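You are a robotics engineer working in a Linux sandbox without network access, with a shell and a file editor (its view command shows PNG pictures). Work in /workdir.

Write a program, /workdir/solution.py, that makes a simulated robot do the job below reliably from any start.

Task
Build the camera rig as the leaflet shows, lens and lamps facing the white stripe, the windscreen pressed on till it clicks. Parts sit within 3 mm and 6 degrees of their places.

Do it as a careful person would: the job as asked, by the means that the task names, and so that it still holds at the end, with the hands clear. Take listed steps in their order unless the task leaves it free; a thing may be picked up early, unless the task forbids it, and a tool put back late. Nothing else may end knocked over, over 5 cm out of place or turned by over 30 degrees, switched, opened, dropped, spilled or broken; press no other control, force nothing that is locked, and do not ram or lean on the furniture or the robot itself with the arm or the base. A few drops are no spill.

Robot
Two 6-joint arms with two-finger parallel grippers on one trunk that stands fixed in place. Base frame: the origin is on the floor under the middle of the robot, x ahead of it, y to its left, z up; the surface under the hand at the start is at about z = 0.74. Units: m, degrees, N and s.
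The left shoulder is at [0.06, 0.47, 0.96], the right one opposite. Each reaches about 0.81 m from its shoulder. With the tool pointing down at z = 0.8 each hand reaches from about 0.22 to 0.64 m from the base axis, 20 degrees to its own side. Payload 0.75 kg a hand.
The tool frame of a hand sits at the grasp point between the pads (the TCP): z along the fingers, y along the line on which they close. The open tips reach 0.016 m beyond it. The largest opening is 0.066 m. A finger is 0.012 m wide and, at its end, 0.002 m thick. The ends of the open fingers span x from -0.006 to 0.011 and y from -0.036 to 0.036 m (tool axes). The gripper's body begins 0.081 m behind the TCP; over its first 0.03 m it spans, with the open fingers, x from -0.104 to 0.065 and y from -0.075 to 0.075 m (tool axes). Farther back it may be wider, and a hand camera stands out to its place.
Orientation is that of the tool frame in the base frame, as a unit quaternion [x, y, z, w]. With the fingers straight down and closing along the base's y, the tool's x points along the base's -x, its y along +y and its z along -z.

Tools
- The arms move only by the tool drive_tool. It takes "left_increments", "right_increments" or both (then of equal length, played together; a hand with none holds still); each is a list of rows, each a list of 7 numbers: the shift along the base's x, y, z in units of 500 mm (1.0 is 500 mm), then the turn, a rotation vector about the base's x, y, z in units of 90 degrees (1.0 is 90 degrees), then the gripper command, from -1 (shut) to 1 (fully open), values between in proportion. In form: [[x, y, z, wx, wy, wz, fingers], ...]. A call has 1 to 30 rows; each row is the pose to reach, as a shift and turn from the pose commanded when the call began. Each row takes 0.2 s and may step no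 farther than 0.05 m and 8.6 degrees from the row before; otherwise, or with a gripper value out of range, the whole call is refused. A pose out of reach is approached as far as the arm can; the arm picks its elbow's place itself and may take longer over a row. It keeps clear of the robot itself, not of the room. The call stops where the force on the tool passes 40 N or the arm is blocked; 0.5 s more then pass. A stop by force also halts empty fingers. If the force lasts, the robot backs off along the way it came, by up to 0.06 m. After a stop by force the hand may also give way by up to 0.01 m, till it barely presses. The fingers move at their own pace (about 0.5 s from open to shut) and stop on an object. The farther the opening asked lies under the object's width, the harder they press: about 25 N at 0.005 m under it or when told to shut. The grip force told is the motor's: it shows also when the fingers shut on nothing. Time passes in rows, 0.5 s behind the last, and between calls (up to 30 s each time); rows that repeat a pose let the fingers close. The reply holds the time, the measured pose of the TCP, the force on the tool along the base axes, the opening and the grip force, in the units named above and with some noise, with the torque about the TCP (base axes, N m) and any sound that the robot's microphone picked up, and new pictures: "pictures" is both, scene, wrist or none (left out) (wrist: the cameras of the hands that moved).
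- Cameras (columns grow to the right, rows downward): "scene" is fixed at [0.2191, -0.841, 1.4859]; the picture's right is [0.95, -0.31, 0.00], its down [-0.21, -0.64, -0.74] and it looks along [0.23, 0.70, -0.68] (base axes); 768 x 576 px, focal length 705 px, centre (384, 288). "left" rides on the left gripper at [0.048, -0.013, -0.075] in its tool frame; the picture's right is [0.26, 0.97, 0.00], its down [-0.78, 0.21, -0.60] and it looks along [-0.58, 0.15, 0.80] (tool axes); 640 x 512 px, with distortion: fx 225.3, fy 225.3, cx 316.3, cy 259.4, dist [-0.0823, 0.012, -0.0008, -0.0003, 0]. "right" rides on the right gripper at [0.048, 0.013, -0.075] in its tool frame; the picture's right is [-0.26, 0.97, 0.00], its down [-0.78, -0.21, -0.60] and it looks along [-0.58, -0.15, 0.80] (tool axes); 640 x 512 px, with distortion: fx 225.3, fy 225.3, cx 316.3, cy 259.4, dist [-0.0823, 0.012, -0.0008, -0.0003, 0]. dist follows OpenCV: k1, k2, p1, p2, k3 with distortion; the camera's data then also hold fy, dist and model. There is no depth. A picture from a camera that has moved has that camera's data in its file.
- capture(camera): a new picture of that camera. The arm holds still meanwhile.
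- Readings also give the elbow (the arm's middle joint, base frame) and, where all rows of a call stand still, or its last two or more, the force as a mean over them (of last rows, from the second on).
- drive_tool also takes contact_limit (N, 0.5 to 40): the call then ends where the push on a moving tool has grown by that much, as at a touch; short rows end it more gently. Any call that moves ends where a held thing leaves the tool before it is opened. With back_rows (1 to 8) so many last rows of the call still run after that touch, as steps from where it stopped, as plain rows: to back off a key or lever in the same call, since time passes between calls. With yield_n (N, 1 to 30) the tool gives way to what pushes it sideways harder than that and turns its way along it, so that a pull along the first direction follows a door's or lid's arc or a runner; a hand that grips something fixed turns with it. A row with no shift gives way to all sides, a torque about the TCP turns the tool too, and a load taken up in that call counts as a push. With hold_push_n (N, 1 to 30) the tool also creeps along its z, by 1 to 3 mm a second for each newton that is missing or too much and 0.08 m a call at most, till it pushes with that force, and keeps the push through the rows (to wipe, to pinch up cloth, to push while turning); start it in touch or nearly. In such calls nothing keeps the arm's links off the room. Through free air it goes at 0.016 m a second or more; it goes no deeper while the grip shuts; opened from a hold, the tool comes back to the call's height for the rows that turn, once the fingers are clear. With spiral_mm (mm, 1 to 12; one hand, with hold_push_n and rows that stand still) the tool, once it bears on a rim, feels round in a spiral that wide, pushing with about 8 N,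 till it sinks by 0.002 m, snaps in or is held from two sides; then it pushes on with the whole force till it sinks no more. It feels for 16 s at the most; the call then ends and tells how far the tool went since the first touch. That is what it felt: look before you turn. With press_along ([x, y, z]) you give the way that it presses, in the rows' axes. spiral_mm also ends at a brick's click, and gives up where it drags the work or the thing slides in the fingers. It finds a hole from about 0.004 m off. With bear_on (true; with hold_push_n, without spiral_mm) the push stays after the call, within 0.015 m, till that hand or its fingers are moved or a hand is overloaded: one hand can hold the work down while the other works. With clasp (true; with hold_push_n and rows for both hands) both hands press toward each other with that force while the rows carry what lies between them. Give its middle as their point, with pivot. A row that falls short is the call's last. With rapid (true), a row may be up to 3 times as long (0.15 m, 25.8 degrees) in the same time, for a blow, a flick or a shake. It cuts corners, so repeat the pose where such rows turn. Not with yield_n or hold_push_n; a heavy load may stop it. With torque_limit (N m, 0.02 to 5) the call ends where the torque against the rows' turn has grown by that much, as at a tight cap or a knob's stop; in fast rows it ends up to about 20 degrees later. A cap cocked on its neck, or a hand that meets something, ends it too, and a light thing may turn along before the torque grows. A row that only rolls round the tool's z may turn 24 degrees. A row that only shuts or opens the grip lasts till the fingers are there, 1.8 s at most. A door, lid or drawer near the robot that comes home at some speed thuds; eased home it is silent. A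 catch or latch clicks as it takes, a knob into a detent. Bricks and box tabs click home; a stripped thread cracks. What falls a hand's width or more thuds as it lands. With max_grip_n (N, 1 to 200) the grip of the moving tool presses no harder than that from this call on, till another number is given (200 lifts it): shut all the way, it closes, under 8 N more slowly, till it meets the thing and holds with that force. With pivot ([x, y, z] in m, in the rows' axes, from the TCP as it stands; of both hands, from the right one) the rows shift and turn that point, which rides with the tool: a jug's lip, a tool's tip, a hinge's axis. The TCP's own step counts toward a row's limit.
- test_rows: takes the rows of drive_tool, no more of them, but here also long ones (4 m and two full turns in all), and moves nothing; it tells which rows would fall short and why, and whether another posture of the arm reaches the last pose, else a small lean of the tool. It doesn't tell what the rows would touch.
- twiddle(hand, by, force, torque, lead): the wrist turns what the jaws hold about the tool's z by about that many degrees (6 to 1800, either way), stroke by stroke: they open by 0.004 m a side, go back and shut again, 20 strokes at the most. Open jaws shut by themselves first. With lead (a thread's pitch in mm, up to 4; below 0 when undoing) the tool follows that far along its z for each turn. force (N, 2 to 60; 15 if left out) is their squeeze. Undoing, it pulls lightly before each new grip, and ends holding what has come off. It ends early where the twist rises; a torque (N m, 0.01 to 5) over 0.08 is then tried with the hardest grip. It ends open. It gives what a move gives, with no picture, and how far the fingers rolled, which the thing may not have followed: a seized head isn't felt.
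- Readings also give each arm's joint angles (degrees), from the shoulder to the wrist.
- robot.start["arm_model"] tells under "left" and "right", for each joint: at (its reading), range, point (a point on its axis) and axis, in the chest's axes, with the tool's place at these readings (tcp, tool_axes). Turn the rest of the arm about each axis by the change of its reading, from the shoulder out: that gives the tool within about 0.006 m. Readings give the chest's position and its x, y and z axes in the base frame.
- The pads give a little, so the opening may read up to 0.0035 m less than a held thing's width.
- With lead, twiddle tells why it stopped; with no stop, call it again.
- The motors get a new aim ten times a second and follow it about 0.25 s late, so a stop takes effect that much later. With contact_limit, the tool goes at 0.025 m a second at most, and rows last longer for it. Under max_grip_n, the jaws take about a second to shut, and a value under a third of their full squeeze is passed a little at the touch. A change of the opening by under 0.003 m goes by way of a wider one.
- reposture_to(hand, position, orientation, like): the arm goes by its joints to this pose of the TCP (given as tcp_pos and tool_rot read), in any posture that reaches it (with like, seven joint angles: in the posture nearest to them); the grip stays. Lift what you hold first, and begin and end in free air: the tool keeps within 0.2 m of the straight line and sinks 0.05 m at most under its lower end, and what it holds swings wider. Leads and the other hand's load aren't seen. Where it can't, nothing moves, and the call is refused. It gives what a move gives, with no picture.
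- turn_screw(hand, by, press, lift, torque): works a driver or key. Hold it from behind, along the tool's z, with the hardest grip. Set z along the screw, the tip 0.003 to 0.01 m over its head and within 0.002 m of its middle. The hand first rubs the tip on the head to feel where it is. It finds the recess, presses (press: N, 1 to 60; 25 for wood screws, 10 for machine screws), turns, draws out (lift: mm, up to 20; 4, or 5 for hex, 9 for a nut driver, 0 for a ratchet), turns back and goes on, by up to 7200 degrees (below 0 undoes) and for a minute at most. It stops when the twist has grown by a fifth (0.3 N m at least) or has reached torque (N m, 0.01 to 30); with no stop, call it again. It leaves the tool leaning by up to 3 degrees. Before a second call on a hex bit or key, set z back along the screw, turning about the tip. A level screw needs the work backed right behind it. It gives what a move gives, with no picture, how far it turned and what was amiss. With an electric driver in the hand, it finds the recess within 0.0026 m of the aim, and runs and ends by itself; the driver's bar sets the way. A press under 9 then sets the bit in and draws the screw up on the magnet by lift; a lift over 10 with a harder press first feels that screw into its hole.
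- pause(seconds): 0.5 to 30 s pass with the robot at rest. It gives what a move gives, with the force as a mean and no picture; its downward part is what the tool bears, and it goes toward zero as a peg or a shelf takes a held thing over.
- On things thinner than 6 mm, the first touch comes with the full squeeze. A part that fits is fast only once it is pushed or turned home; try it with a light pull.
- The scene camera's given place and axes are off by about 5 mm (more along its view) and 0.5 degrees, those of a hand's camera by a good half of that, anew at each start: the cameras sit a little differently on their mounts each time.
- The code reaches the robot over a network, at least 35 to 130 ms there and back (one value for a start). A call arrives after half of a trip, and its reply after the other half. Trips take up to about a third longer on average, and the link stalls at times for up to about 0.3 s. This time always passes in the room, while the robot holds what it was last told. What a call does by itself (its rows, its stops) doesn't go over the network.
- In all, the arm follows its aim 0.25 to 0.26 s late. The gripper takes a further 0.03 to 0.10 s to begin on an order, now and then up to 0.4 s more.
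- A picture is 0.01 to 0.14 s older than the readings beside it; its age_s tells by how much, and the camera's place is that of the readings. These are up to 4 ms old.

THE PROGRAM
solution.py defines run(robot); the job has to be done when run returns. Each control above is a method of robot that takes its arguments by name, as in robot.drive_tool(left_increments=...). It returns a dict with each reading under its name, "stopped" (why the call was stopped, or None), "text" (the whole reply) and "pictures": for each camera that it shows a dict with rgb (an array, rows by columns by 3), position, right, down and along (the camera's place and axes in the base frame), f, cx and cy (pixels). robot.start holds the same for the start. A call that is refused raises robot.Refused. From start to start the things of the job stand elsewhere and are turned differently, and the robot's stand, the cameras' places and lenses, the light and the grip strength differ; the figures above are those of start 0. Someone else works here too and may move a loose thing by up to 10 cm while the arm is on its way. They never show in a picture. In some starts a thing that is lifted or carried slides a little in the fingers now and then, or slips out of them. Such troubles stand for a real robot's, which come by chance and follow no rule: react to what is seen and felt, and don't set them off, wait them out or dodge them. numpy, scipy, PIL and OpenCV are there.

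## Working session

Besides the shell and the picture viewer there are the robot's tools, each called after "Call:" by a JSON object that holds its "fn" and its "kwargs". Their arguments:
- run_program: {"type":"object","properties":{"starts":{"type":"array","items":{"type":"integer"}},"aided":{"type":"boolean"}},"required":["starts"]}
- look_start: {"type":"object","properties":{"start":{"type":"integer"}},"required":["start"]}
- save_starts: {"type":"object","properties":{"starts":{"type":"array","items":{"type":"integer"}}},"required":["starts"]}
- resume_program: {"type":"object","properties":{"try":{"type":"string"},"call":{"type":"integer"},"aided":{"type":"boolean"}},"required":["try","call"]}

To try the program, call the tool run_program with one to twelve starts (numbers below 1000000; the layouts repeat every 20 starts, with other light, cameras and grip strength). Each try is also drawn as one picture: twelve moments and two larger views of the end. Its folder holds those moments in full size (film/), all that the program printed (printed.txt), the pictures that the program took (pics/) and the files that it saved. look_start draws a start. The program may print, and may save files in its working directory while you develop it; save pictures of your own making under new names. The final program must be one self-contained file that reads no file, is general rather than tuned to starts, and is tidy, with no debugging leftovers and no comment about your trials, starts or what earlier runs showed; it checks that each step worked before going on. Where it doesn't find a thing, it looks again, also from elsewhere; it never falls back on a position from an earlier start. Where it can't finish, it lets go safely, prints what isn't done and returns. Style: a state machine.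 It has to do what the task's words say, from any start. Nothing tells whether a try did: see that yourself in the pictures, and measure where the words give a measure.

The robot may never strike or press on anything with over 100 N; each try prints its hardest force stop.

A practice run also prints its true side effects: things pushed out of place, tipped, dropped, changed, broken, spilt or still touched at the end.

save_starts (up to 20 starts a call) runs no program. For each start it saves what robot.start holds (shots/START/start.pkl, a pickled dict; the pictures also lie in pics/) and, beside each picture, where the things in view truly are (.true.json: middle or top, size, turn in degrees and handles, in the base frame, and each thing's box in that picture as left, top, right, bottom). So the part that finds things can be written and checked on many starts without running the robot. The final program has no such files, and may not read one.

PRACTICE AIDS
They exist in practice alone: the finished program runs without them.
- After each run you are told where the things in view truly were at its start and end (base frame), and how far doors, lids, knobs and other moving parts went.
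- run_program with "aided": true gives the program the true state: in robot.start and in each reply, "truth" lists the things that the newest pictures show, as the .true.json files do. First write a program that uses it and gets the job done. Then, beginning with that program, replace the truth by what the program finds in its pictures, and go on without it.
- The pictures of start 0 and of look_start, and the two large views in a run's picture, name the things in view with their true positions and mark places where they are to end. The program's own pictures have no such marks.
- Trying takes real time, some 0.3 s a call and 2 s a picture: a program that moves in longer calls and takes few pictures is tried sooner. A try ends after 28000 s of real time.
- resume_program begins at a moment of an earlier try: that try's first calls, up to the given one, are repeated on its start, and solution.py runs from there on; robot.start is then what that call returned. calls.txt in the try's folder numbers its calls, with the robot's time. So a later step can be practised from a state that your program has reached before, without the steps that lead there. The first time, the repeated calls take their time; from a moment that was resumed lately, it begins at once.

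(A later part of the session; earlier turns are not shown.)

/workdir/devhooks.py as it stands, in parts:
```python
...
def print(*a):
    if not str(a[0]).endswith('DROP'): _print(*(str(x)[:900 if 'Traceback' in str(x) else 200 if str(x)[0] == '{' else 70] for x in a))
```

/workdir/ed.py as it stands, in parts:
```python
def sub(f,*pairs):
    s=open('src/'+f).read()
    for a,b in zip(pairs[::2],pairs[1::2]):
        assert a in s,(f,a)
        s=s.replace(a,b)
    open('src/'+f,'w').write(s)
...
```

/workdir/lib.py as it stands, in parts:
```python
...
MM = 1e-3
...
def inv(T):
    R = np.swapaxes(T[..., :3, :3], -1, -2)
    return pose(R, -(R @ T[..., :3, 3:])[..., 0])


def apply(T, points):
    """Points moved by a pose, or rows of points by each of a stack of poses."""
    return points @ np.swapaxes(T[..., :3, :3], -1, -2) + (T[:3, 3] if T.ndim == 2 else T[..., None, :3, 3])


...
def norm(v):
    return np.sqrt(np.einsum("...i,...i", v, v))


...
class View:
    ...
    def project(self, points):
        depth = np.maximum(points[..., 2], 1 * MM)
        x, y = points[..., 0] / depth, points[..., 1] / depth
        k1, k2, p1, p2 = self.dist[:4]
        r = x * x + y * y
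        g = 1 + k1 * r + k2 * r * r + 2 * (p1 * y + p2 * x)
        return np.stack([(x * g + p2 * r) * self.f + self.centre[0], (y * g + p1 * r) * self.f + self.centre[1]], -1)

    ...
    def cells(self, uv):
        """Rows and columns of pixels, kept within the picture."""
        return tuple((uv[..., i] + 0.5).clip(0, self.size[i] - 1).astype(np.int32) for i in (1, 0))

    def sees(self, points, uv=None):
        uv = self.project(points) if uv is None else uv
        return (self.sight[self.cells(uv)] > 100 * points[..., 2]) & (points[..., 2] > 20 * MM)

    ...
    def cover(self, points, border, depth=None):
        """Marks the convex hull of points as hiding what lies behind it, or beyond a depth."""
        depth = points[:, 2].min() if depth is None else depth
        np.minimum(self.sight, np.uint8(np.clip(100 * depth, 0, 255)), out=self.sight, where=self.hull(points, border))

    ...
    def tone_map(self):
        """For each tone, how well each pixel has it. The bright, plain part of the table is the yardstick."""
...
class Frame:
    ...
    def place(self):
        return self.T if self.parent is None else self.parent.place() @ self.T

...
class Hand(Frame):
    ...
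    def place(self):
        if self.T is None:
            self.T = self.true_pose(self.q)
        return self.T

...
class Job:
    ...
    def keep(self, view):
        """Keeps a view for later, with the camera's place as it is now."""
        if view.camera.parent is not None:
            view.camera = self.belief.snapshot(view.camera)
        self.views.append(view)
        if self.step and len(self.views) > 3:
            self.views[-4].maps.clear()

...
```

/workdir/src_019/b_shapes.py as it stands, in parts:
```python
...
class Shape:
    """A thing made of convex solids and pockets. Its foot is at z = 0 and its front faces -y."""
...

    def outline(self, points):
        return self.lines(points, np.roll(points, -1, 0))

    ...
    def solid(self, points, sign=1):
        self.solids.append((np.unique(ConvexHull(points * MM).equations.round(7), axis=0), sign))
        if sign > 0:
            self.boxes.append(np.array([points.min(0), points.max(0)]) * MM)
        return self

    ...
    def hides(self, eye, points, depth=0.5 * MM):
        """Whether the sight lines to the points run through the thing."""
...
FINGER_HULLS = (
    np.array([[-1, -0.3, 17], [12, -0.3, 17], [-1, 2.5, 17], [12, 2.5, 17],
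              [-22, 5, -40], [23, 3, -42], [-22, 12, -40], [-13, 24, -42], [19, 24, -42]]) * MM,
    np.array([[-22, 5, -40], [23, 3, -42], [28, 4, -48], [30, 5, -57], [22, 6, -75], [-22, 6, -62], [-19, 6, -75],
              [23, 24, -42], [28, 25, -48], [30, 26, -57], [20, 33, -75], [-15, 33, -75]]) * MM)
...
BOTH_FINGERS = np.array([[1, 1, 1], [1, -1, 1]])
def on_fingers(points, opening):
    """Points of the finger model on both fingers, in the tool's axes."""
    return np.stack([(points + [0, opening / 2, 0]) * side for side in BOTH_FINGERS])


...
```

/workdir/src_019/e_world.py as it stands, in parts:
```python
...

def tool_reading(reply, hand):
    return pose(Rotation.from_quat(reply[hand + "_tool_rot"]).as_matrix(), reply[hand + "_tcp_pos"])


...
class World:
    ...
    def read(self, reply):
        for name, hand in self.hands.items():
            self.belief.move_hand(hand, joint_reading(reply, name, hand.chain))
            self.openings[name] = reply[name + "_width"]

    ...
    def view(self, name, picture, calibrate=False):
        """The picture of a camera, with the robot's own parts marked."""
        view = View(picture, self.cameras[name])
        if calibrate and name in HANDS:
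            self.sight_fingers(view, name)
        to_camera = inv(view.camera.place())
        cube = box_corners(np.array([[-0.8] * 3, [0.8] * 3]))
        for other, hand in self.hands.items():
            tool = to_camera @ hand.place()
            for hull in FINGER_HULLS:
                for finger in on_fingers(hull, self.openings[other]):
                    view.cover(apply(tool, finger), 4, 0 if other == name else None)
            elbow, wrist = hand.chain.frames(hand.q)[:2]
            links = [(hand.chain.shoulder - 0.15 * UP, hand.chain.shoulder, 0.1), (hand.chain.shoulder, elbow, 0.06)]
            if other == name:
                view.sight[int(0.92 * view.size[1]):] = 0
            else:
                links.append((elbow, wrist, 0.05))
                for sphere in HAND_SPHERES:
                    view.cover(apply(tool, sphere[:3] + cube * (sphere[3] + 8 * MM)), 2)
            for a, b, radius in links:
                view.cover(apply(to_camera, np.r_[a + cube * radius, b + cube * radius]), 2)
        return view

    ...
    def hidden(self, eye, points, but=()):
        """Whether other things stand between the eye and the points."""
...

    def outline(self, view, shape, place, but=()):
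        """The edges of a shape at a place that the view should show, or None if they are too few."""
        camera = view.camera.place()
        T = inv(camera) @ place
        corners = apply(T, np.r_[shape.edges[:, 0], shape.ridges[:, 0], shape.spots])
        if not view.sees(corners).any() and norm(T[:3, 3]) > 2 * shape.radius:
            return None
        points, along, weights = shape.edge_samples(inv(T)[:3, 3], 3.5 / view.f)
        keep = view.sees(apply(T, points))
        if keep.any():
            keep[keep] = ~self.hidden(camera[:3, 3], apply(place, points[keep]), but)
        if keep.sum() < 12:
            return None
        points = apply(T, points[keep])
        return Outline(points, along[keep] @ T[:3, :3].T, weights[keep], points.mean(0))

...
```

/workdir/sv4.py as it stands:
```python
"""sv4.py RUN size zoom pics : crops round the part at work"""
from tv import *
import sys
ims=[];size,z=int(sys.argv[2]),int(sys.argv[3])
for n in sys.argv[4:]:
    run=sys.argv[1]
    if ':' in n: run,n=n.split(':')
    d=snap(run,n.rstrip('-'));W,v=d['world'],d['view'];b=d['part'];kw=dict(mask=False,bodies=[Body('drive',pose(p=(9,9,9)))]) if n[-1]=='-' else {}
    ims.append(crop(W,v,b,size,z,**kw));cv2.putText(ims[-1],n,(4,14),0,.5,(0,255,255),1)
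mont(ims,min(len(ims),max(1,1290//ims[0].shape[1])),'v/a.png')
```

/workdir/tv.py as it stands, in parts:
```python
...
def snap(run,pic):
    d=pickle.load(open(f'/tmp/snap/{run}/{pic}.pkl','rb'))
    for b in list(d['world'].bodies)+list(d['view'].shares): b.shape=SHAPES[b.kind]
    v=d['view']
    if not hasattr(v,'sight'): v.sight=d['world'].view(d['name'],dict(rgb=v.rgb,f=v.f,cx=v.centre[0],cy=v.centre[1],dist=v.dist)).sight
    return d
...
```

```bash
cd /workdir; cat src/d_belief*; grep -n "FINGER\|def on_fingers\|HAND_SPHERES" src/*
```

```text
# ---------------------------------------------------------------- what is believed, and how surely

class Frame:
    """A pose relative to a parent frame, or to the base frame, with six error states in the filter."""

    def __init__(self, T, parent=None):
        self.T, self.parent, self.slot = T, parent, None

    def place(self):
        return self.T if self.parent is None else self.parent.place() @ self.T

    def own_lever(self):
        return lever(np.eye(3) if self.parent is None else self.parent.place()[:3, :3], self.place()[:3, 3])

    def jacobian(self, states):
        """Twist about the base frame's origin per error state."""
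        J = np.zeros((6, states)) if self.parent is None else self.parent.jacobian(states)
        J[:, self.slot] = self.own_lever()
        return J

    def correct(self, error):
        self.T = nudge(self.T, error)

    def rides_on(self, frame):
        return self.parent is not None and (self.parent is frame or self.parent.rides_on(frame))


class Body(Frame):
    """A thing in the room."""

    def __init__(self, kind, T, parent=None):
        super().__init__(T, parent)
        self.kind, self.shape = kind, SHAPES[kind]

    def middle(self):
        return apply(self.place(), self.shape.centre)


class Hand(Frame):
    """Where a hand truly is for a reading: the arm's foot, the joints' zeros, gains and sag, and some play."""

    PLAY = spread(0.8, 0.3)
    SIGMA = np.r_[PLAY, spread(2.0, 0.5), np.array([0.8, 1.0, 1.2, 2.0, 2.5, 2.0]) * DEG,
                  np.array([0, 0.1, 0.2, 0.8, 1.0, 0.5]) * DEG, np.full(6, 0.004)]
    MID_POSTURE = np.array([45, 15, 85, 0, 75, 0]) * DEG

    def __init__(self, chain, q):
        super().__init__(None)
        self.chain, self.q, self.errors = chain, q, np.zeros(len(self.SIGMA))

    def joint_error(self, q):
        zero, sag, gain = self.errors[12:].reshape(3, 6)
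        return zero + sag * self.chain.weight_torque(q) + gain * (q - self.MID_POSTURE)

    def foot(self):
        shoulder = pose(p=self.chain.shoulder)
        return nudge(shoulder, self.errors[6:12]) @ inv(shoulder)

    def true_pose(self, q):
        return nudge(self.foot() @ self.chain.forward(q + self.joint_error(q)), self.errors[:6])

    def reading_for(self, T):
        """The joint readings at which the hand is truly at T; NaN where that is out of reach."""
        q = self.chain.inverse(inv(self.foot()) @ nudge(T, -self.errors[:6]))
        return q - self.joint_error(q - self.errors[12:18])

    def place(self):
        if self.T is None:
            self.T = self.true_pose(self.q)
        return self.T

    def jacobian(self, states):
        at_tcp = lever(np.eye(3), self.place()[:3, 3])
        J = np.zeros((6, states))
        joints = at_tcp @ self.chain.jacobian(self.q)
        J[:, self.slot] = np.c_[at_tcp, lever(np.eye(3), self.chain.shoulder), joints,
                                joints * self.chain.weight_torque(self.q), joints * (self.q - self.MID_POSTURE)]
        return J

    def correct(self, error):
        self.errors, self.T = self.errors + error, None


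class Belief:
    """The filter over all frames."""

    def __init__(self):
        self.frames, self.P = [], np.zeros((0, 0))

    def add(self, frame, sigma):
        frame.slot = slice(len(self.P), len(self.P) + len(sigma))
        self.frames.append(frame)
        self.P = np.pad(self.P, (0, len(sigma)))
        self.loosen(frame, sigma)
        return frame

    def remove(self, frame):
        self.P = np.delete(np.delete(self.P, frame.slot, 0), frame.slot, 1)
        self.frames.remove(frame)
        start = 0
        for other in self.frames:
            other.slot = slice(start, start + other.slot.stop - other.slot.start)
            start = other.slot.stop

    def loosen(self, frame, sigma, R=np.eye(3)):
        """Adds doubt to a frame's pose, along the axes R of its parent."""
        root = np.diag(sigma)
        root[:6] = lever(R, np.zeros(3)) @ root[:6]
        self.P[frame.slot, frame.slot] += root @ root.T

    def reset(self, frame, T, sigma):
        """Replaces all that is known of a frame's pose."""
        frame.T, self.P[frame.slot], self.P[:, frame.slot] = T, 0, 0
        self.loosen(frame, sigma)

    def attach(self, frame, parent):
        """Lets the frame ride on another from now on, where it is."""
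        J, place = frame.jacobian(len(self.P)), frame.place()
        frame.parent, frame.T = parent, place
        if parent is not None:
            J, frame.T = J - parent.jacobian(len(self.P)), inv(parent.place()) @ place
        rows = np.linalg.solve(frame.own_lever(), J)
        self.P[frame.slot] = rows @ self.P
        self.P[:, frame.slot] = self.P @ rows.T

    def snapshot(self, frame):
        """A frame that stays where the given one is now."""
        copy = self.add(Frame(np.eye(4), frame), np.zeros(6))
        self.attach(copy, None)
        return copy

    def move_hand(self, hand, q):
        """New readings: the play is the more renewed, the farther the joints have gone."""
        kept = np.exp(-norm(q - hand.q) / 0.6)
        play = slice(hand.slot.start, hand.slot.start + 6)
        self.P[play] *= kept
        self.P[:, play] *= kept
        self.P[play, play] += np.diag(Hand.PLAY ** 2) * (1 - kept ** 2)
        hand.errors[:6] *= kept
        hand.q, hand.T = q, None

    def relative(self, frame, other, point):
        """Twist of a frame against another per error state, about a point and in the other's axes."""
        J = frame.jacobian(len(self.P)) - other.jacobian(len(self.P))
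        return np.linalg.solve(lever(other.place()[:3, :3], point), J)

    def covariance(self, frame, other, point):
        A = self.relative(frame, other, point)
        return A @ self.P @ A.T

    def update(self, linearise, information, pull=np.zeros(6)):
        """Takes in a measured twist; linearise() gives what is left of it, and its Jacobian."""
        applied = np.zeros(len(self.P))
        for _ in range(4):
            residual, A = linearise()
            K = self.P @ A.T
            blend = np.linalg.inv(np.eye(6) + information @ A @ K)
            step = K @ blend @ (pull + information @ (residual + A @ applied)) - applied
            for frame in self.frames:
                if step[frame.slot].any():
                    frame.correct(step[frame.slot])
            applied += step
            if norm((A @ step)[3:]) < 1 * DEG:
                break
        self.P -= K @ blend @ information @ K.T
        self.P = (self.P + self.P.T) / 2

    def pin(self, frame, T, sigma, R=np.eye(3)):
        """Takes in that a frame's pose is T within sigma, along the axes R of its parent."""
        A = np.zeros((6, len(self.P)))
        A[:, frame.slot] = np.eye(6)
        root = lever(R, np.zeros(3)) / sigma
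        self.update(lambda: (gap(T, frame.T), A), root @ root.T)
src/b_shapes.py:272:FINGER_HULLS = (
src/b_shapes.py:277:FINGER_EDGES = np.array([[[10.9, 0.55, 16.4], [1.45, 0.28, 15.75]], [[-1.13, 0.14, 15.55], [-20.7, 5.52, -38.8]],
src/b_shapes.py:286:FINGER_SPHERES = np.array(
src/b_shapes.py:291:HAND_SPHERES = np.array(
src/b_shapes.py:296:BOTH_FINGERS = np.array([[1, 1, 1], [1, -1, 1]])
src/b_shapes.py:299:def on_fingers(points, opening):
src/b_shapes.py:301:    return np.stack([(points + [0, opening / 2, 0]) * side for side in BOTH_FINGERS])
src/b_shapes.py:306:    spheres = np.r_[FINGER_SPHERES, FINGER_SPHERES * [1, -1, 1, 1], HAND_SPHERES + [0, 0, 0, 4 * MM]]
src/b_shapes.py:307:    side = np.repeat([1, -1, 0], [len(FINGER_SPHERES), len(FINGER_SPHERES), len(HAND_SPHERES)])
src/e_world.py:69:            for hull in FINGER_HULLS:
src/e_world.py:78:                for sphere in HAND_SPHERES:
src/e_world.py:86:        edges = on_fingers(FINGER_EDGES * MM, self.openings[name]).reshape(-1, 2, 3)
```

```bash
cd /workdir; export OMP_NUM_THREADS=1 OPENBLAS_NUM_THREADS=1; python sv4.py 019_start145 120 5 l46 l47; cat rp.py smoke.py j7.py
```

```text
"""rp.py RUN [pics like r18 l3 ...] : replays the run with ITS program (runs/RUN/prog.py), pickles (world, view) at each picture to /tmp/snap/RUN/<pic>.pkl"""
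import sys,os,glob,pickle,importlib.util,copy,numpy as np
from ld import load,rgb
class End(BaseException): pass
class Replay:
    class Refused(Exception): pass
    def __init__(s,run,last=10**6): s.L=load(run);s.i=0;s.last=last;s.start=s.get()
    def get(s):
        if s.i>=len(s.L) or s.i>s.last: raise End
        e=s.L[s.i];s.i+=1
        if 'refused' in e: raise s.Refused(e['refused'])
        r=dict(e['reply']);r['pictures']={c:dict(p,rgb=rgb(p)) for c,p in r['pictures'].items()};return r
    def __getattr__(s,name): return lambda **kw: s.get()
def module(path):
    spec=importlib.util.spec_from_file_location('lib',path);m=importlib.util.module_from_spec(spec);sys.modules['lib']=m;spec.loader.exec_module(m);return m
def dump(job,v,path):
    maps,im=v.maps,v.image;v.maps={};shapes={}
    for b in set(job.world.bodies)|set(v.shares): shapes[b]=b.shape;b.shape=None
    pickle.dump(dict(world=job.world,view=v,part=job.part,step=job.step,way=job.way,built=job.built,name=job.name),open(path,'wb'))
    for b,s in shapes.items(): b.shape=s
    v.maps=maps
if __name__=='__main__':
    run=glob.glob(f'runs/{sys.argv[1]}*')[0];m=module(run+'/prog.py');out='/tmp/snap/'+sys.argv[1];os.makedirs(out,exist_ok=True)
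    R=Replay(run,*map(int,sys.argv[2:]))
    m.ON_SEE=lambda job,v,robot: dump(job,v,'%s/%s%d.pkl'%(out,job.name[0],robot.count[job.name]))
    os.chdir(out)
    for e in R.L:
        for p in e.get('reply',{}).get('pictures',{}).values(): p['file']='/workdir/'+p['file'] if p['file'] else None
    try: m.run(R)
    except End: pass
"""smoke.py RUN lastcall : replays a run's replies into the current solution.py, only to catch exceptions"""
import sys,os,glob
from rp import *
m=module('/workdir/solution.py');R=Replay(glob.glob(f'runs/{sys.argv[1]}*')[0],int(sys.argv[2]))
for e in R.L:
    for p in e.get('reply',{}).get('pictures',{}).values(): p['file']='/workdir/'+p['file'] if p['file'] else None
os.makedirs('/tmp/smoke',exist_ok=True);os.chdir('/tmp/smoke')
try: m.run(R)
except End: pass
print(''.join(open('trace.txt').readlines()[-3:]))
"""j7.py RUNS... : per kind, what the look after lifting changes in the hand, and the seat offsets seen after letting go"""
import sys,glob,collections,numpy as np
A=collections.defaultdict(list);B=collections.defaultdict(list)
for pre in sys.argv[1:]:
  for f in glob.glob(f'runs/{pre}*/trace.txt'):
    L=[l.split() for l in open(f)];kind=None
    for i,w in enumerate(L):
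        if w[2]=='==': kind=w[w.index('cost')-2];seats='seats' in w
        if w[2]=='see' and len(w)>10 and w[4]=='seat' and L[i-2][2]=='grip': B[kind].append(list(map(float,w[5:11])))
        if w[2]=='see' and len(w)>10 and w[4]=='inhand' and L[i-2][2]=='grip' and L[i-1][4]=='inhand': A[kind].append(np.array(w[5:11],float)-np.array(L[i-1][5:11],float))
np.set_printoptions(precision=1,suppress=True,linewidth=200)
for k in B:
    a,b=np.array(A[k]),np.array(B[k]);print('%-11s'%k,len(a),'lift',np.median(a,0),'sd',a.std(0),'| seat',np.median(b,0),'sd',b.std(0),'max z',np.abs(b[:,2]).max())
```

View /workdir/v/a.png

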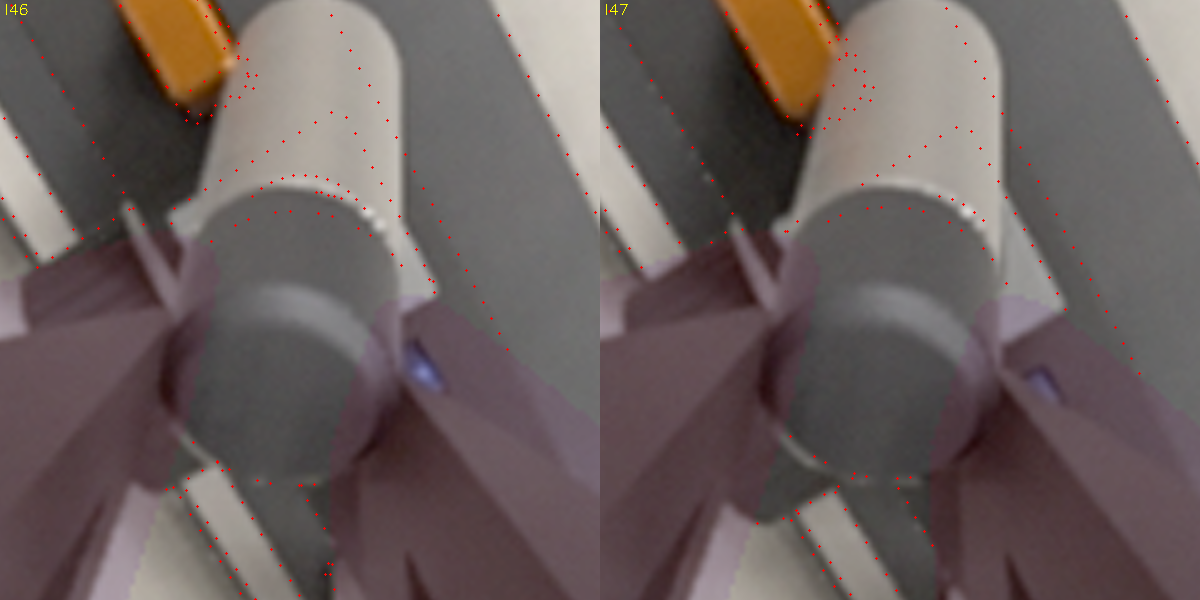

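```bash
cd /workdir; cat src/f_finder*
```

```text
# ---------------------------------------------------------------- finding things

TABLE_AREA = (0.19, 0.9, -0.64, 0.64)
GRID_STEP = 5 * MM


def likeness(views, shape, places, slack):
    """How well the views show the shape at each of the places: edges times colours, from 0 to 1."""
    edges, colours, edges_seen, colours_seen = np.zeros((4, len(places)))
    middles = places[:, :3, :3] @ shape.centre + places[:, :3, 3]
    for view in views:
        to_camera = inv(view.camera.place())
        middle = apply(to_camera, middles)
        which = np.flatnonzero(view.sees(middle) | (shape.radius > 0.2 * norm(middle)))
        if not len(which):
            continue
        T = (to_camera @ places[which]).astype(np.float32)
        eye = unit(-(middle[which, None] @ T[:, :3, :3])[:, 0])
        angles = np.c_[np.arctan2(eye[:, 1], eye[:, 0]), np.arcsin(eye[:, 2].clip(-1, 1))]
        keys, index = np.unique((angles / (15 * DEG)).round().astype(int) @ [100, 1], return_inverse=True)
        templates = [shape.template((key + 50) // 100, (key + 50) % 100 - 50) for key in keys]
        points, along, tones = (np.array(field)[index] for field in zip(*templates))
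        R = np.swapaxes(T[:, :3, :3], 1, 2)
        points, along = points.astype(np.float32) @ R + T[:, None, :3, 3], along.astype(np.float32) @ R
        uv = view.project(points)
        rows, columns = view.cells(uv)
        seen = view.sees(points, uv) * np.minimum(view.f / norm(middle[which]) / 700, 1.5)[:, None]
        n = along.shape[1]
        tangent = along[..., :2] * points[:, :n, 2:] - points[:, :n, :2] * along[..., 2:]
        bins = (bin_of(tangent) + BINS // 2) % BINS
        edges[which] += (view.edges_near(slack, bins, rows[:, :n], columns[:, :n]) * seen[:, :n]).mean(1)
        colours[which] += (view.tone_map()[tones, rows[:, n:], columns[:, n:]] * seen[:, n:]).mean(1)
        edges_seen[which] += seen[:, :n].mean(1)
        colours_seen[which] += seen[:, n:].mean(1)
    return edges / (edges_seen + 0.15) / 255 * (colours / (colours_seen + 0.05) / 255)


def tone_grid(views, tone, grid):
    """How well the views agree that the points of a grid have a tone, where no known thing explains it."""
    total, seen = np.zeros((2,) + grid.shape[:2], np.float32)
    for view in views:
        points = apply(inv(view.camera.place()), grid).astype(np.float32)
        uv = view.project(points)
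        cells = view.cells(uv)
        sees = view.sees(points, uv) & (view.explained[cells] == 0)
        total += view.tone_map()[tone][cells] * sees / 255
        seen += sees
    return total / (seen + 0.3)


def colour_hints(views, shape, rest, grid):
    """For each point of a level grid, how well the colours there and around suit the shape, and at which yaw."""
    yaws = np.linspace(0, np.pi, int(np.pi * shape.radius / (12 * MM)), endpoint=False)
    hints, half = np.ones((len(yaws),) + grid.shape[:2], np.float32), int(shape.radius / GRID_STEP) + 5
    for tone in np.unique(shape.tones):
        spots = apply(rest, shape.spots[shape.tones == tone])
        if TONES[tone] in ("white", "pale") or norm(spots.mean(0)[:2]) > 15 * MM:
            continue
        agreement = tone_grid(views, tone, grid + UP * spots[:, 2].mean())
        for layer, yaw in zip(hints, yaws):
            inside = np.zeros((2 * half + 1,) * 2, np.float32)
            corners = (spots @ rot_z(yaw).T)[:, 1::-1] / GRID_STEP + half
            cv2.fillConvexPoly(inside, cv2.convexHull(corners.round().astype(np.int32)), 1)
            around = cv2.dilate(inside, np.ones((9, 9))) - cv2.dilate(inside, np.ones((5, 5)))
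            layer *= cv2.filter2D(agreement, -1, inside / inside.sum() - 0.8 * around / around.sum()).clip(0.01)
    return hints.max(0), yaws[hints.argmax(0)]


def strongest_apart(xy, merit, distance, count):
    """Indices of the best entries that lie a distance apart."""
    chosen, merit = [], merit.copy()
    while len(chosen) < count and merit.max() > 0:
        chosen.append(merit.argmax())
        merit[norm(xy - xy[chosen[-1]]) < distance] = 0
    return chosen


def overlaps(shape, place, bodies):
    """Whether the core of the shape would lie within one of the bodies, or the other way round."""
    def within(a, place_a, b, place_b):
        core = a.centre + np.r_[np.eye(3), -np.eye(3), np.zeros((1, 3))] * (a.bounds[1] - a.centre) * 0.6
        core = apply(inv(place_b) @ place_a, core)
        return any(((core > low) & (core < high)).all(1).any() for low, high in b.boxes)

    return any(within(shape, place, body.shape, body.place()) or within(body.shape, body.place(), shape, place)
               for body in bodies if norm(body.middle() - place[:3, 3]) < body.shape.radius + 2 * shape.radius)


def narrowed(world, views, shape, clouds, reach, freedom, settle=lambda places: places):
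    """The likeliest places, with their likeness, that clouds of poses of a shape's middle narrow down to."""
    middle = pose(p=shape.centre)

    def best_of(clouds, slack):
        batches = [settle(batch) for batch in in_batches(clouds.reshape(-1, 4, 4))]
        merit = np.concatenate([likeness(views, shape, batch @ inv(middle), slack) for batch in batches])
        clouds, merit = np.concatenate(batches).reshape(clouds.shape), merit.reshape(clouds.shape[:2])
        return np.take_along_axis(clouds, np.argsort(-merit, 1)[:, :8, None, None], 1), merit.max(1)

    clouds, merit = best_of(clouds, 7 if shape.radius > 0.05 else 3)
    stages = ((3, 0.35 * reach, 8), (3, 0.2 * reach, 6), (1, 1.5 * MM, 5), (1, 0.7 * MM, 4))
    for slack, step, count in (stage for stage in stages for _ in range(sum(freedom) // 3)):
        clouds = clouds[strongest_apart(clouds[:, 0, :2, 3], merit + 1e-6, reach, count)]
        uprights = np.eye(3)[np.abs(clouds[:, :2, 2, :3]).argmax(-1)]
        seeds = np.concatenate([clouds, clouds[:, :2] @ pose(turn(np.pi * uprights))], 1)
        scatter = np.repeat([step, 1.5 * step / shape.radius], 3) * freedom
        drawn = nudge(np.repeat(seeds, 10, 1), world.rng.normal(size=(len(clouds), 100, 6)) * scatter)
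        clouds, merit = best_of(np.concatenate([seeds, drawn], 1), slack)
    return list(zip(merit, clouds[:, 0] @ inv(middle)))


def on_table(world, views, shape, rest):
    """The likeliest places of a shape that rests on the table in a given way, with their likeness."""
    grid = table_grid(*TABLE_AREA, GRID_STEP)
    hints, yaws = colour_hints(views, shape, rest, grid)
    hints[relief(world, grid) > TABLE_Z] = 0
    hints *= (hints > 0.15 * hints.max()) * np.where(hints >= cv2.dilate(hints, np.ones((5, 5))), 1, 0.6)
    grid, yaws, reach = grid.reshape(-1, 3), yaws.ravel(), min(0.35 * shape.radius, 25 * MM)
    peaks = strongest_apart(grid, hints.ravel(), 1.5 * reach, 12)
    if not peaks:
        return []
    scatter = world.rng.uniform(-1, 1, (len(peaks), 400 if shape.radius > 0.05 else 150, 3))
    yaws = yaws[peaks, None] + scatter[..., 2] * (0.2 if shape.radius > 0.1 else np.pi / 2)
    yaws[:, ::2] += np.pi
    clouds = pose(rot_z(yaws), grid[peaks, None] + scatter * [reach, reach, 0]) @ rest @ pose(p=shape.centre)
    return narrowed(world, views, shape, clouds, reach, (1, 1, 0, 0, 0, 1))


def relief(world, grid):
    """The height of the known things over the points of a grid on the table; nothing lies on the leaflet."""
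    heights = np.full(grid.shape[:2], TABLE_Z, np.float32)
    boxes = [(apply(body.place(), box_corners(box)), body.kind) for body in world.bodies for box in body.shape.boxes]
    for corners, kind in sorted(boxes + [(box_corners(PLATFORM), "leaflet")], key=lambda box: box[0][:, 2].max()):
        cells = ((corners - grid[0, 0]) / (grid[1, 1, 0] - grid[0, 0, 0]))[:, 1::-1].round().astype(np.int32)
        cv2.fillConvexPoly(heights, cv2.convexHull(cells), float(corners[:, 2].max() + (kind == "leaflet")))
    return heights


def new_edges(world, view):
    """How sharp the edges are that belong to no known thing, nor to the leaflet's print."""
    known, to_camera = np.zeros_like(view.sight), inv(view.camera.place())
    for outline in filter(None, (world.outline(view, body.shape, body.place(), [body]) for body in world.bodies)):
        known[view.cells(view.project(outline.points))] = 1
    for leaflet in world.of_kind("leaflet"):
        known |= view.hull(apply(to_camera @ leaflet.place(), leaflet.shape.edges[:, 0]), 4)
    detail = norm(view.image - cv2.GaussianBlur(view.image, (0, 0), 1.3))
    return ((detail - 1.5) / 3).clip(0, 1) * (cv2.dilate(known, np.ones((7, 7))) == 0) * (view.sight > 0)


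def anyhow(world, views, shape, around):
    """The likeliest places of a shape that lies around a point in any way, also on other things or against them."""
    grid = grid_around(around, 0.25, GRID_STEP / 2)
    heights, skin = relief(world, grid), np.concatenate([shape.edges[:, 0], shape.ridges[:, 0], shape.spots[::3]])
    skin = skin - shape.centre

    def settle(middles):
        points = apply(middles, skin)
        cells = ((points - grid[0, 0])[..., :2] / (GRID_STEP / 2)).round().astype(int).clip(0, len(heights) - 1)
        room = (points[..., 2] - heights[cells[..., 0], cells[..., 1]]).min(-1)
        return shifted(middles, (room.clip(-2 * MM, 2 * MM) - room)[..., None] * UP)

    floor = np.dstack([grid[..., :2], heights])[::2, ::2][heights[::2, ::2] < TABLE_Z + 0.2]
    spots = np.concatenate([floor + UP * half for half in np.unique(np.diff(shape.bounds, axis=0) / 2)])
    hints, seen = np.zeros((2, len(spots)))
    for view in views:
        points = apply(inv(view.camera.place()), spots)
        uv, size = view.project(points), 0.4 * shape.radius * view.f / norm(around - view.camera.place()[:3, 3])
        tone = cv2.dilate(view.tone_map()[np.unique(shape.tones)].max(0), np.ones((5, 5))) / np.float32(255)
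        hint = cv2.GaussianBlur(new_edges(world, view) * tone, (0, 0), size)[view.cells(uv)]
        hints += np.log(hint + 0.01) * view.sees(points, uv)
        seen += view.sees(points, uv)
    reach = min(0.5 * shape.radius, 20 * MM)
    peaks = strongest_apart(spots, np.exp(hints / seen.clip(1)) * (seen > 1), reach, 20)
    if not peaks:
        return []
    count, rests = 1200, np.array(shape.rests())[:, :3, :3]
    turns = rot_z(world.rng.uniform(0, 2 * np.pi, count)) @ rests[np.arange(count) % len(rests)]
    turns[count // 2:] = Rotation.from_quat(world.rng.normal(size=(count // 2, 4))).as_matrix()
    clouds = pose(turns, spots[peaks, None] + world.rng.normal(size=(len(peaks), count, 3)) * 0.4 * reach)
    return narrowed(world, views, shape, clouds, reach, (1,) * 6, settle)


def askew(world, views, shape, seat, depth):
    """The likeliest places of a shape that has stuck on its way into a seat; a third of it may be hidden there."""
    rise = np.sqrt(world.rng.uniform(size=(8, 1200, 1)))
    twists = world.rng.normal(size=(8, 1200, 6)) * spread(5.0, 5.0, 2.0, 22.0, 22.0, 8.0) * rise
    clouds = seat @ nudge(pose(p=shape.centre + rise * depth * UP), twists)
    offers = narrowed(world, views, shape, clouds, 0.2 * shape.radius, (1,) * 6)
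    return [(1.5 * merit, place) for merit, place in offers]


def mark_explained(views, bodies):
    """Marks the pixels of the known things and of the plate that the arms stand on."""
    plate = [PLATFORM * [1, 0, 1] + [[0, y, 0], [0, y + 0.122, 0]] for y in np.arange(-5, 5) * 0.122]
    boxes = [box_corners(box) for box in plate] + [apply(body.place(), box_corners(box)) for body in bodies
                                                   if body.kind != "leaflet" for box in body.shape.boxes]
    for view in views:
        to_camera = inv(view.camera.place())
        view.explained = np.any([view.hull(apply(to_camera, corners), 1) for corners in boxes], 0)


RESTING = spread(2.0, 2.0, 0.15, 0.1, 0.1, 3.0)     # doubt about a thing just found on a flat surface
LYING = spread(2.0, 2.0, 1.0, 2.0, 2.0, 3.0)
SURE_LIKENESS = 0.3


def best_views(world, views, shape, place):
    """The views that show a shape at a place, with its outline in each; the fullest first."""
    pairs = [(view, world.outline(view, shape, place)) for view in views]
    return sorted((pair for pair in pairs if pair[1]), key=lambda pair: -len(pair[1].points))


def mean_share(world, views, shape, place):
    """The share of a shape's edges that the best views meet close to a place."""
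    return np.mean([outline.fit(view, np.diag(spread(1.5, 1.5) ** 2), np.zeros(6), 3)[3]
                    for view, outline in best_views(world, views, shape, place)[:3]] or 0.0)


def adopt(world, views, kind, T, sigma=RESTING, parent=None, needed=GOOD_FIT):
    """Adds a thing to the world if the views confirm its edges. Gives the body or None."""
    place = T if parent is None else parent.place() @ T
    if mean_share(world, views, SHAPES[kind], place) < needed:
        return None
    views, body = best_views(world, views, SHAPES[kind], place)[:4], world.add(kind, T, sigma, parent)
    for view, _ in views:
        world.track(view, body)
    return body


def lettering_shown(view, shape, place):
    """By how many points the view shows more print than blank where the shape should bear letters."""
    T = inv(view.camera.place()) @ place
    points = apply(T, shape.lettering[~shape.hides(inv(T)[:3, 3], shape.lettering)])
    rows, columns = view.cells(view.project(points[view.sees(points)]))
    return (view.edges_near(1, slice(None), rows, columns).max(0) / 255 - 0.3).sum()


def turned_over(world, view, body):
    """The body's place turned by half a turn, if the view shows clearly more of it there; else None."""
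    def evidence(place):
        share, place = world.trial(view, shape, place, spread(2.5, 2.5), [body])
        outline = world.outline(view, shape, place, [body])
        if not outline or share < GOOD_FIT:
            return 0.0, place
        return (share - 0.35) * np.sqrt(outline.weights).sum() + lettering_shown(view, shape, place), place

    shape = body.shape
    centre = pose(p=[0, 0, shape.centre[2]])
    turns = [rot_z(np.pi)] * (shape.symmetry == 1)
    if body.place()[2, 2] < 0.7 or len(shape.lettering):
        turns += [rot_x(np.pi), rot_y(np.pi)]
    present, offers = turns and evidence(body.place()), []
    for half_turn in (centre @ pose(R) @ inv(centre) for R in turns):
        merit, place = evidence(present[1] @ half_turn)
        if merit > 1.15 * max(present[0], 0) and merit > 1.15 * evidence(place @ half_turn)[0]:
            offers.append((merit, place))
    return max(offers, key=lambda offer: offer[0], default=(0, None))[1]


def find(world, views, wanted, rests=slice(0, 1)):
    """Looks on the table for up to the wanted number of each kind, and adds what it finds to the world."""
    mark_explained(views, world.bodies)
    shapes = {kind: SHAPES["plan" if kind == "leaflet" else kind] for kind in wanted}
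    offers = [(merit, kind, place) for kind, shape in shapes.items() for rest in shape.rests()[rests]
              for merit, place in on_table(world, views, shape, rest)]
    found = []
    for merit, kind, place in sorted(offers, key=lambda offer: -offer[0]):
        if merit > SURE_LIKENESS and world.lacking(kind) and not overlaps(shapes[kind], place, world.bodies):
            found.append(adopt(world, views, kind, place, RESTING if place[2, 2] > 0.9 else LYING))
    return any(found)


def find_fallen(world, views, kind, around, mouths=()):
    """Looks around a point, and in mouths (seat, depth), for a thing that has fallen, and adds it to the world."""
    shape = SHAPES[kind]
    places = sum((askew(world, views, shape, *mouth) for mouth in mouths), anyhow(world, views, shape, around))
    offers = [(mean_share(world, views, shape, place), merit, place)
              for merit, place in places if merit > SURE_LIKENESS]
    for share, _, place in sorted(offers, key=lambda offer: -offer[0] ** 2 * offer[1]):
        if share > SURE_FIT and world.lacking(kind) and not overlaps(shape, place, world.of_kind(kind)):
            adopt(world, views, kind, place, spread(2.0, 3.0))


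def find_base(world, view):
    """Finds the base in one picture whose camera's place is only roughly known."""
    shape, camera, offers = SHAPES["base"], view.camera.place(), []
    for _, rough in sorted(on_table(world, [view], shape, shape.rests()[0]), key=lambda offer: -offer[0])[:3]:
        for place in (rough, rough @ pose(rot_z(np.pi))):
            for _ in range(2):
                place = world.trial(view, shape, place, spread(8.0, 3.0))[1]
            if view.sees(apply(inv(camera) @ place, shape.spots)).mean() > 0.55:
                offers.append((likeness([view], shape, place[None], 1)[0], place))
    merit, place = max(offers, key=lambda offer: offer[0], default=(0, None))
    if merit > 0.45:
        base = world.add("base", place, spread(30.0, 10.0))
        world.track(view, base, spread(1.0, 0.3))
        world.belief.pin(base, resting(base, TABLE_Z), np.where(RESTING < 0.2 * np.repeat([MM, DEG], 3), RESTING, 1))


def resting(body, level):
    """The body's place, set flat on a level in the nearest of its ways to lie."""
    place = body.place()
    up = place[2, :3] * [0, 0, 1] if body.shape.symmetry == 0 and abs(place[2, 2]) > 0.7 else place[2, :3]
    if body.shape.symmetry or abs(up[2]) > 0.7:
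        up = np.where(np.abs(up) == np.abs(up).max(), np.sign(up), 0)
        depth = (box_corners(np.array(body.shape.bounds)) @ up).min()
    else:
        up, depth = unit(up * [1, 1, 0]), body.shape.bounds[0][0]
    R = turn(np.cross(place[:3, :3] @ up, UP)) @ place[:3, :3]
    R = turn(np.cross(R @ up, UP)) @ R
    return pose(R, np.r_[(body.middle() - R @ body.shape.centre)[:2], level - depth])


def registered(views):
    """The views whose camera's place has been checked against a known thing."""
    return [view for view in views if any(map(view.confirms, view.shares))]


def find_in_racks(world, views):
    for rack in world.of_kind("left rack") + world.of_kind("right rack"):
        for kind, foot in RACK_STOCK[rack.kind]:
            seat = pose(p=np.array(foot) * MM)
            if world.lacking(kind) and not overlaps(SHAPES[kind], rack.place() @ seat, world.of_kind(kind)):
                adopt(world, views, kind, seat, spread(0.7, 1.5), rack)


def take_stock(world, views):
    """Adds what is missing of the set, the large things first."""
    def observe():
        for view in views:
            world.observe(view)

    for view in views:
        if world.lacking("base"):
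            find_base(world, view)
    observe()
    for group in (("left rack", "right rack"), ("leaflet",), ("camera", "lamp"), ("riser", "windscreen", "battery"),
                  ("holder", "microphone", "remote"), ("pole", "filter", "drive")):
        find_in_racks(world, registered(views))
        if world.lacking(*group) and find(world, registered(views), world.lacking(*group)):
            observe()
        if world.lacking(*group) and group[0] not in ("leaflet", "left rack"):
            find(world, registered(views), world.lacking(*group), slice(1, None))
```

```bash
cd /workdir; nproc; free -m; du -sh /tmp/snap; df -h /tmp | tail -1; ls /tmp/snap; cat build.py ed.py; sed -n 1,200p src/a_geometry* | grep -n "def \|^class\|^import\|^from"
```

```text
2
               total        used        free      shared  buff/cache   available
Mem:            3987         364        3279          13         585        3623
Swap:              0           0           0
11G	/tmp/snap
/dev/vda        252G   15G   67G  19% /
015_start42
015_start58
016_start45
016_start46
016_start48
016_start53
016_start59
017_start104
017_start109
017_start112
017_start114
017_start116
017_start119
018_start121
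018_start122
018_start125
018_start133
019_start145
019_start146
019_start149
"""build.py [dev] : concatenates src/*.py into lib.py (importable) and solution.py"""
import glob,sys
def source(): return ''.join(open(f).read() for f in sorted(glob.glob('/workdir/src/[a-z]_*.py')))
if __name__=='__main__':
    s=source(); open('/workdir/lib.py','w').write(s)
    if len(sys.argv)>1:
        if sys.argv[1]=='dev': s+='\n\n'+open('/workdir/devhooks.py').read()+'\n'+'\n'.join(sys.argv[2:])+'\n'
        open('/workdir/solution.py','w').write(s)
def sub(f,*pairs):
    s=open('src/'+f).read()
    for a,b in zip(pairs[::2],pairs[1::2]):
        assert a in s,(f,a)
        s=s.replace(a,b)
    open('src/'+f,'w').write(s)
def between(f,a,b,new):
    s=open('src/'+f).read();i=s.index(a);j=s.index(b,i) if b else len(s);open('src/'+f,'w').write(s[:i]+new+s[j:])
8:import collections
9:import contextlib
10:import dataclasses
11:import enum
12:import functools
13:import itertools
14:from dataclasses import dataclass
16:import cv2
17:import numpy as np
18:from scipy.spatial import ConvexHull
19:from scipy.spatial.transform import Rotation
30:def turn(vector):
34:def axis_turn(axis, angle):
46:def rot_x(angle):
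50:def rot_y(angle):
54:def rot_z(angle):
58:def pose(R=np.eye(3), p=(0.0, 0.0, 0.0)):
65:def inv(T):
70:def apply(T, points):
75:def shifted(T, shift):
79:def backed(T, distance):
84:def nudge(T, twist):
89:def gap(A, B):
94:def lever(R, origin):
102:def unit(v):
106:def norm(v):
110:def in_batches(array, size=1000):
115:def spread(*sigmas):
121:def aimed(heading, tilt):
135:class Chain:
138:    def __init__(self, shoulder, sign):
141:    def frames(self, q):
154:    def forward(self, q):
157:    def pivots(self, elbow, wrist):
160:    def jacobian(self, q, point=None):
166:    def weight_torque(self, q):
175:    def inverse(self, T):
192:    def leeway(q):
```

```bash
cd /workdir; export OMP_NUM_THREADS=1 OPENBLAS_NUM_THREADS=1; (for s in 142 143 144 148 150 151 153 155 157; do echo 019_start$s; done | xargs -P 2 -I{} sh -c 'python rp.py {} > /tmp/rp_{}.txt 2>&1' > /dev/null 2>&1 &) ; 
cat > e17.py <<'E'
from ed import *
sub('b_shapes.py','''FINGER_EDGES = ''','''FINGER = Shape().solid(FINGER_HULLS[0] / MM).solid(FINGER_HULLS[1] / MM)
FINGER_EDGES = ''')
sub('e_world.py','''            tool = to_camera @ hand.place()
            for hull in FINGER_HULLS:
                for finger in on_fingers(hull, self.openings[other]):
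                    view.cover(apply(tool, finger), 4, 0 if other == name else None)
''','''            tool, holding = to_camera @ hand.place(), any(body.parent is hand for body in self.bodies)
            for hull in FINGER_HULLS:
                for finger in on_fingers(hull, self.openings[other]):
                    view.cover(apply(tool, finger), 4, holding * HOLDING_FINGERS / 100 if other == name else None)
''','''    def outline(self, view, shape, place, but=()):
''','''    def in_sight(self, view, points, but=()):
        """Whether the view shows points of a thing; a thing in the hand also shows in front of the fingers."""
        camera = view.camera.place()
        local = apply(inv(camera), points)
        shown = view.sees(local)
        for name, hand in self.hands.items():
            if view.camera.parent is hand and any(body.parent is hand for body in but):
                line = apply(view.camera.T, np.r_[np.zeros((1, 3)), local])
                lines = line * BOTH_FINGERS[:, None] - [0, self.openings[name] / 2, 0]
                shown |= view.sight[view.cells(view.project(local))] == HOLDING_FINGERS
                shown &= ~np.any([FINGER.hides(line[0], line[1:], 0) for line in lines], 0)
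        if shown.any():
            shown[shown] = ~self.hidden(camera[:3, 3], points[shown], but)
        return shown

    def colour_share(self, view, shape, place, but=()):
        """The share of a shape's colours that the view shows at a place."""
        T = inv(view.camera.place()) @ place
        shown = self.in_sight(view, apply(place, shape.spots), but) & ~shape.hides(inv(T)[:3, 3], shape.spots, 1.2 * MM)
        rows, columns = view.cells(view.project(apply(T, shape.spots[shown])))
        return (view.tone_map()[shape.tones[shown], rows, columns].sum() / 255 + 0.5) / (shown.sum() + 0.5)

    def outline(self, view, shape, place, but=()):
''','''        camera = view.camera.place()
        T = inv(camera) @ place
        corners''','''        T = inv(view.camera.place()) @ place
        corners''','''        keep = view.sees(apply(T, points))
        if keep.any():
            keep[keep] = ~self.hidden(camera[:3, 3], apply(place, points[keep]), but)
''','''        keep = self.in_sight(view, apply(place, points), but)
''','''def tool_reading(''','''HOLDING_FINGERS = 1     # how far a view sees, in cm, where its own hand's fingers hold something


def tool_reading(''')
E
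python e17.py; python - <<'E'
import re
s=open('/workdir/src/e_world.py').read();i=s.index('def outline');print(s[i:i+900])
E
```

```text
def outline(self, view, shape, place, but=()):
        """The edges of a shape at a place that the view should show, or None if they are too few."""
        T = inv(view.camera.place()) @ place
        corners = apply(T, np.r_[shape.edges[:, 0], shape.ridges[:, 0], shape.spots])
        if not view.sees(corners).any() and norm(T[:3, 3]) > 2 * shape.radius:
            return None
        points, along, weights = shape.edge_samples(inv(T)[:3, 3], 3.5 / view.f)
        keep = self.in_sight(view, apply(place, points), but)
        if keep.sum() < 12:
            return None
        points = apply(T, points[keep])
        return Outline(points, along[keep] @ T[:3, :3].T, weights[keep], points.mean(0))

    def trial(self, view, shape, place, sigma, but=()):
        """The share of a shape's edges met at its best place near a given one, and that place. Nothing is taken in."""
        outline,
```

```bash
cd /workdir; export OMP_NUM_THREADS=1 OPENBLAS_NUM_THREADS=1; python - <<'E'
from ed import *
sub('e_world.py','''        if not view.sees(corners).any() and norm(T[:3, 3]) > 2 * shape.radius:
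''','''        if not view.sight[view.cells(view.project(corners))].any() and norm(T[:3, 3]) > 2 * shape.radius:
''')
s=open('tv.py').read().replace("if not hasattr(v,'sight'): v.sight=","v.sight=");open('tv.py','w').write(s)
E
python sv4.py 019_start146 130 3 r24 r25 r34 019_start149:r17 019_start149:r21 019_start145:l41
```

```text
(no output)
```

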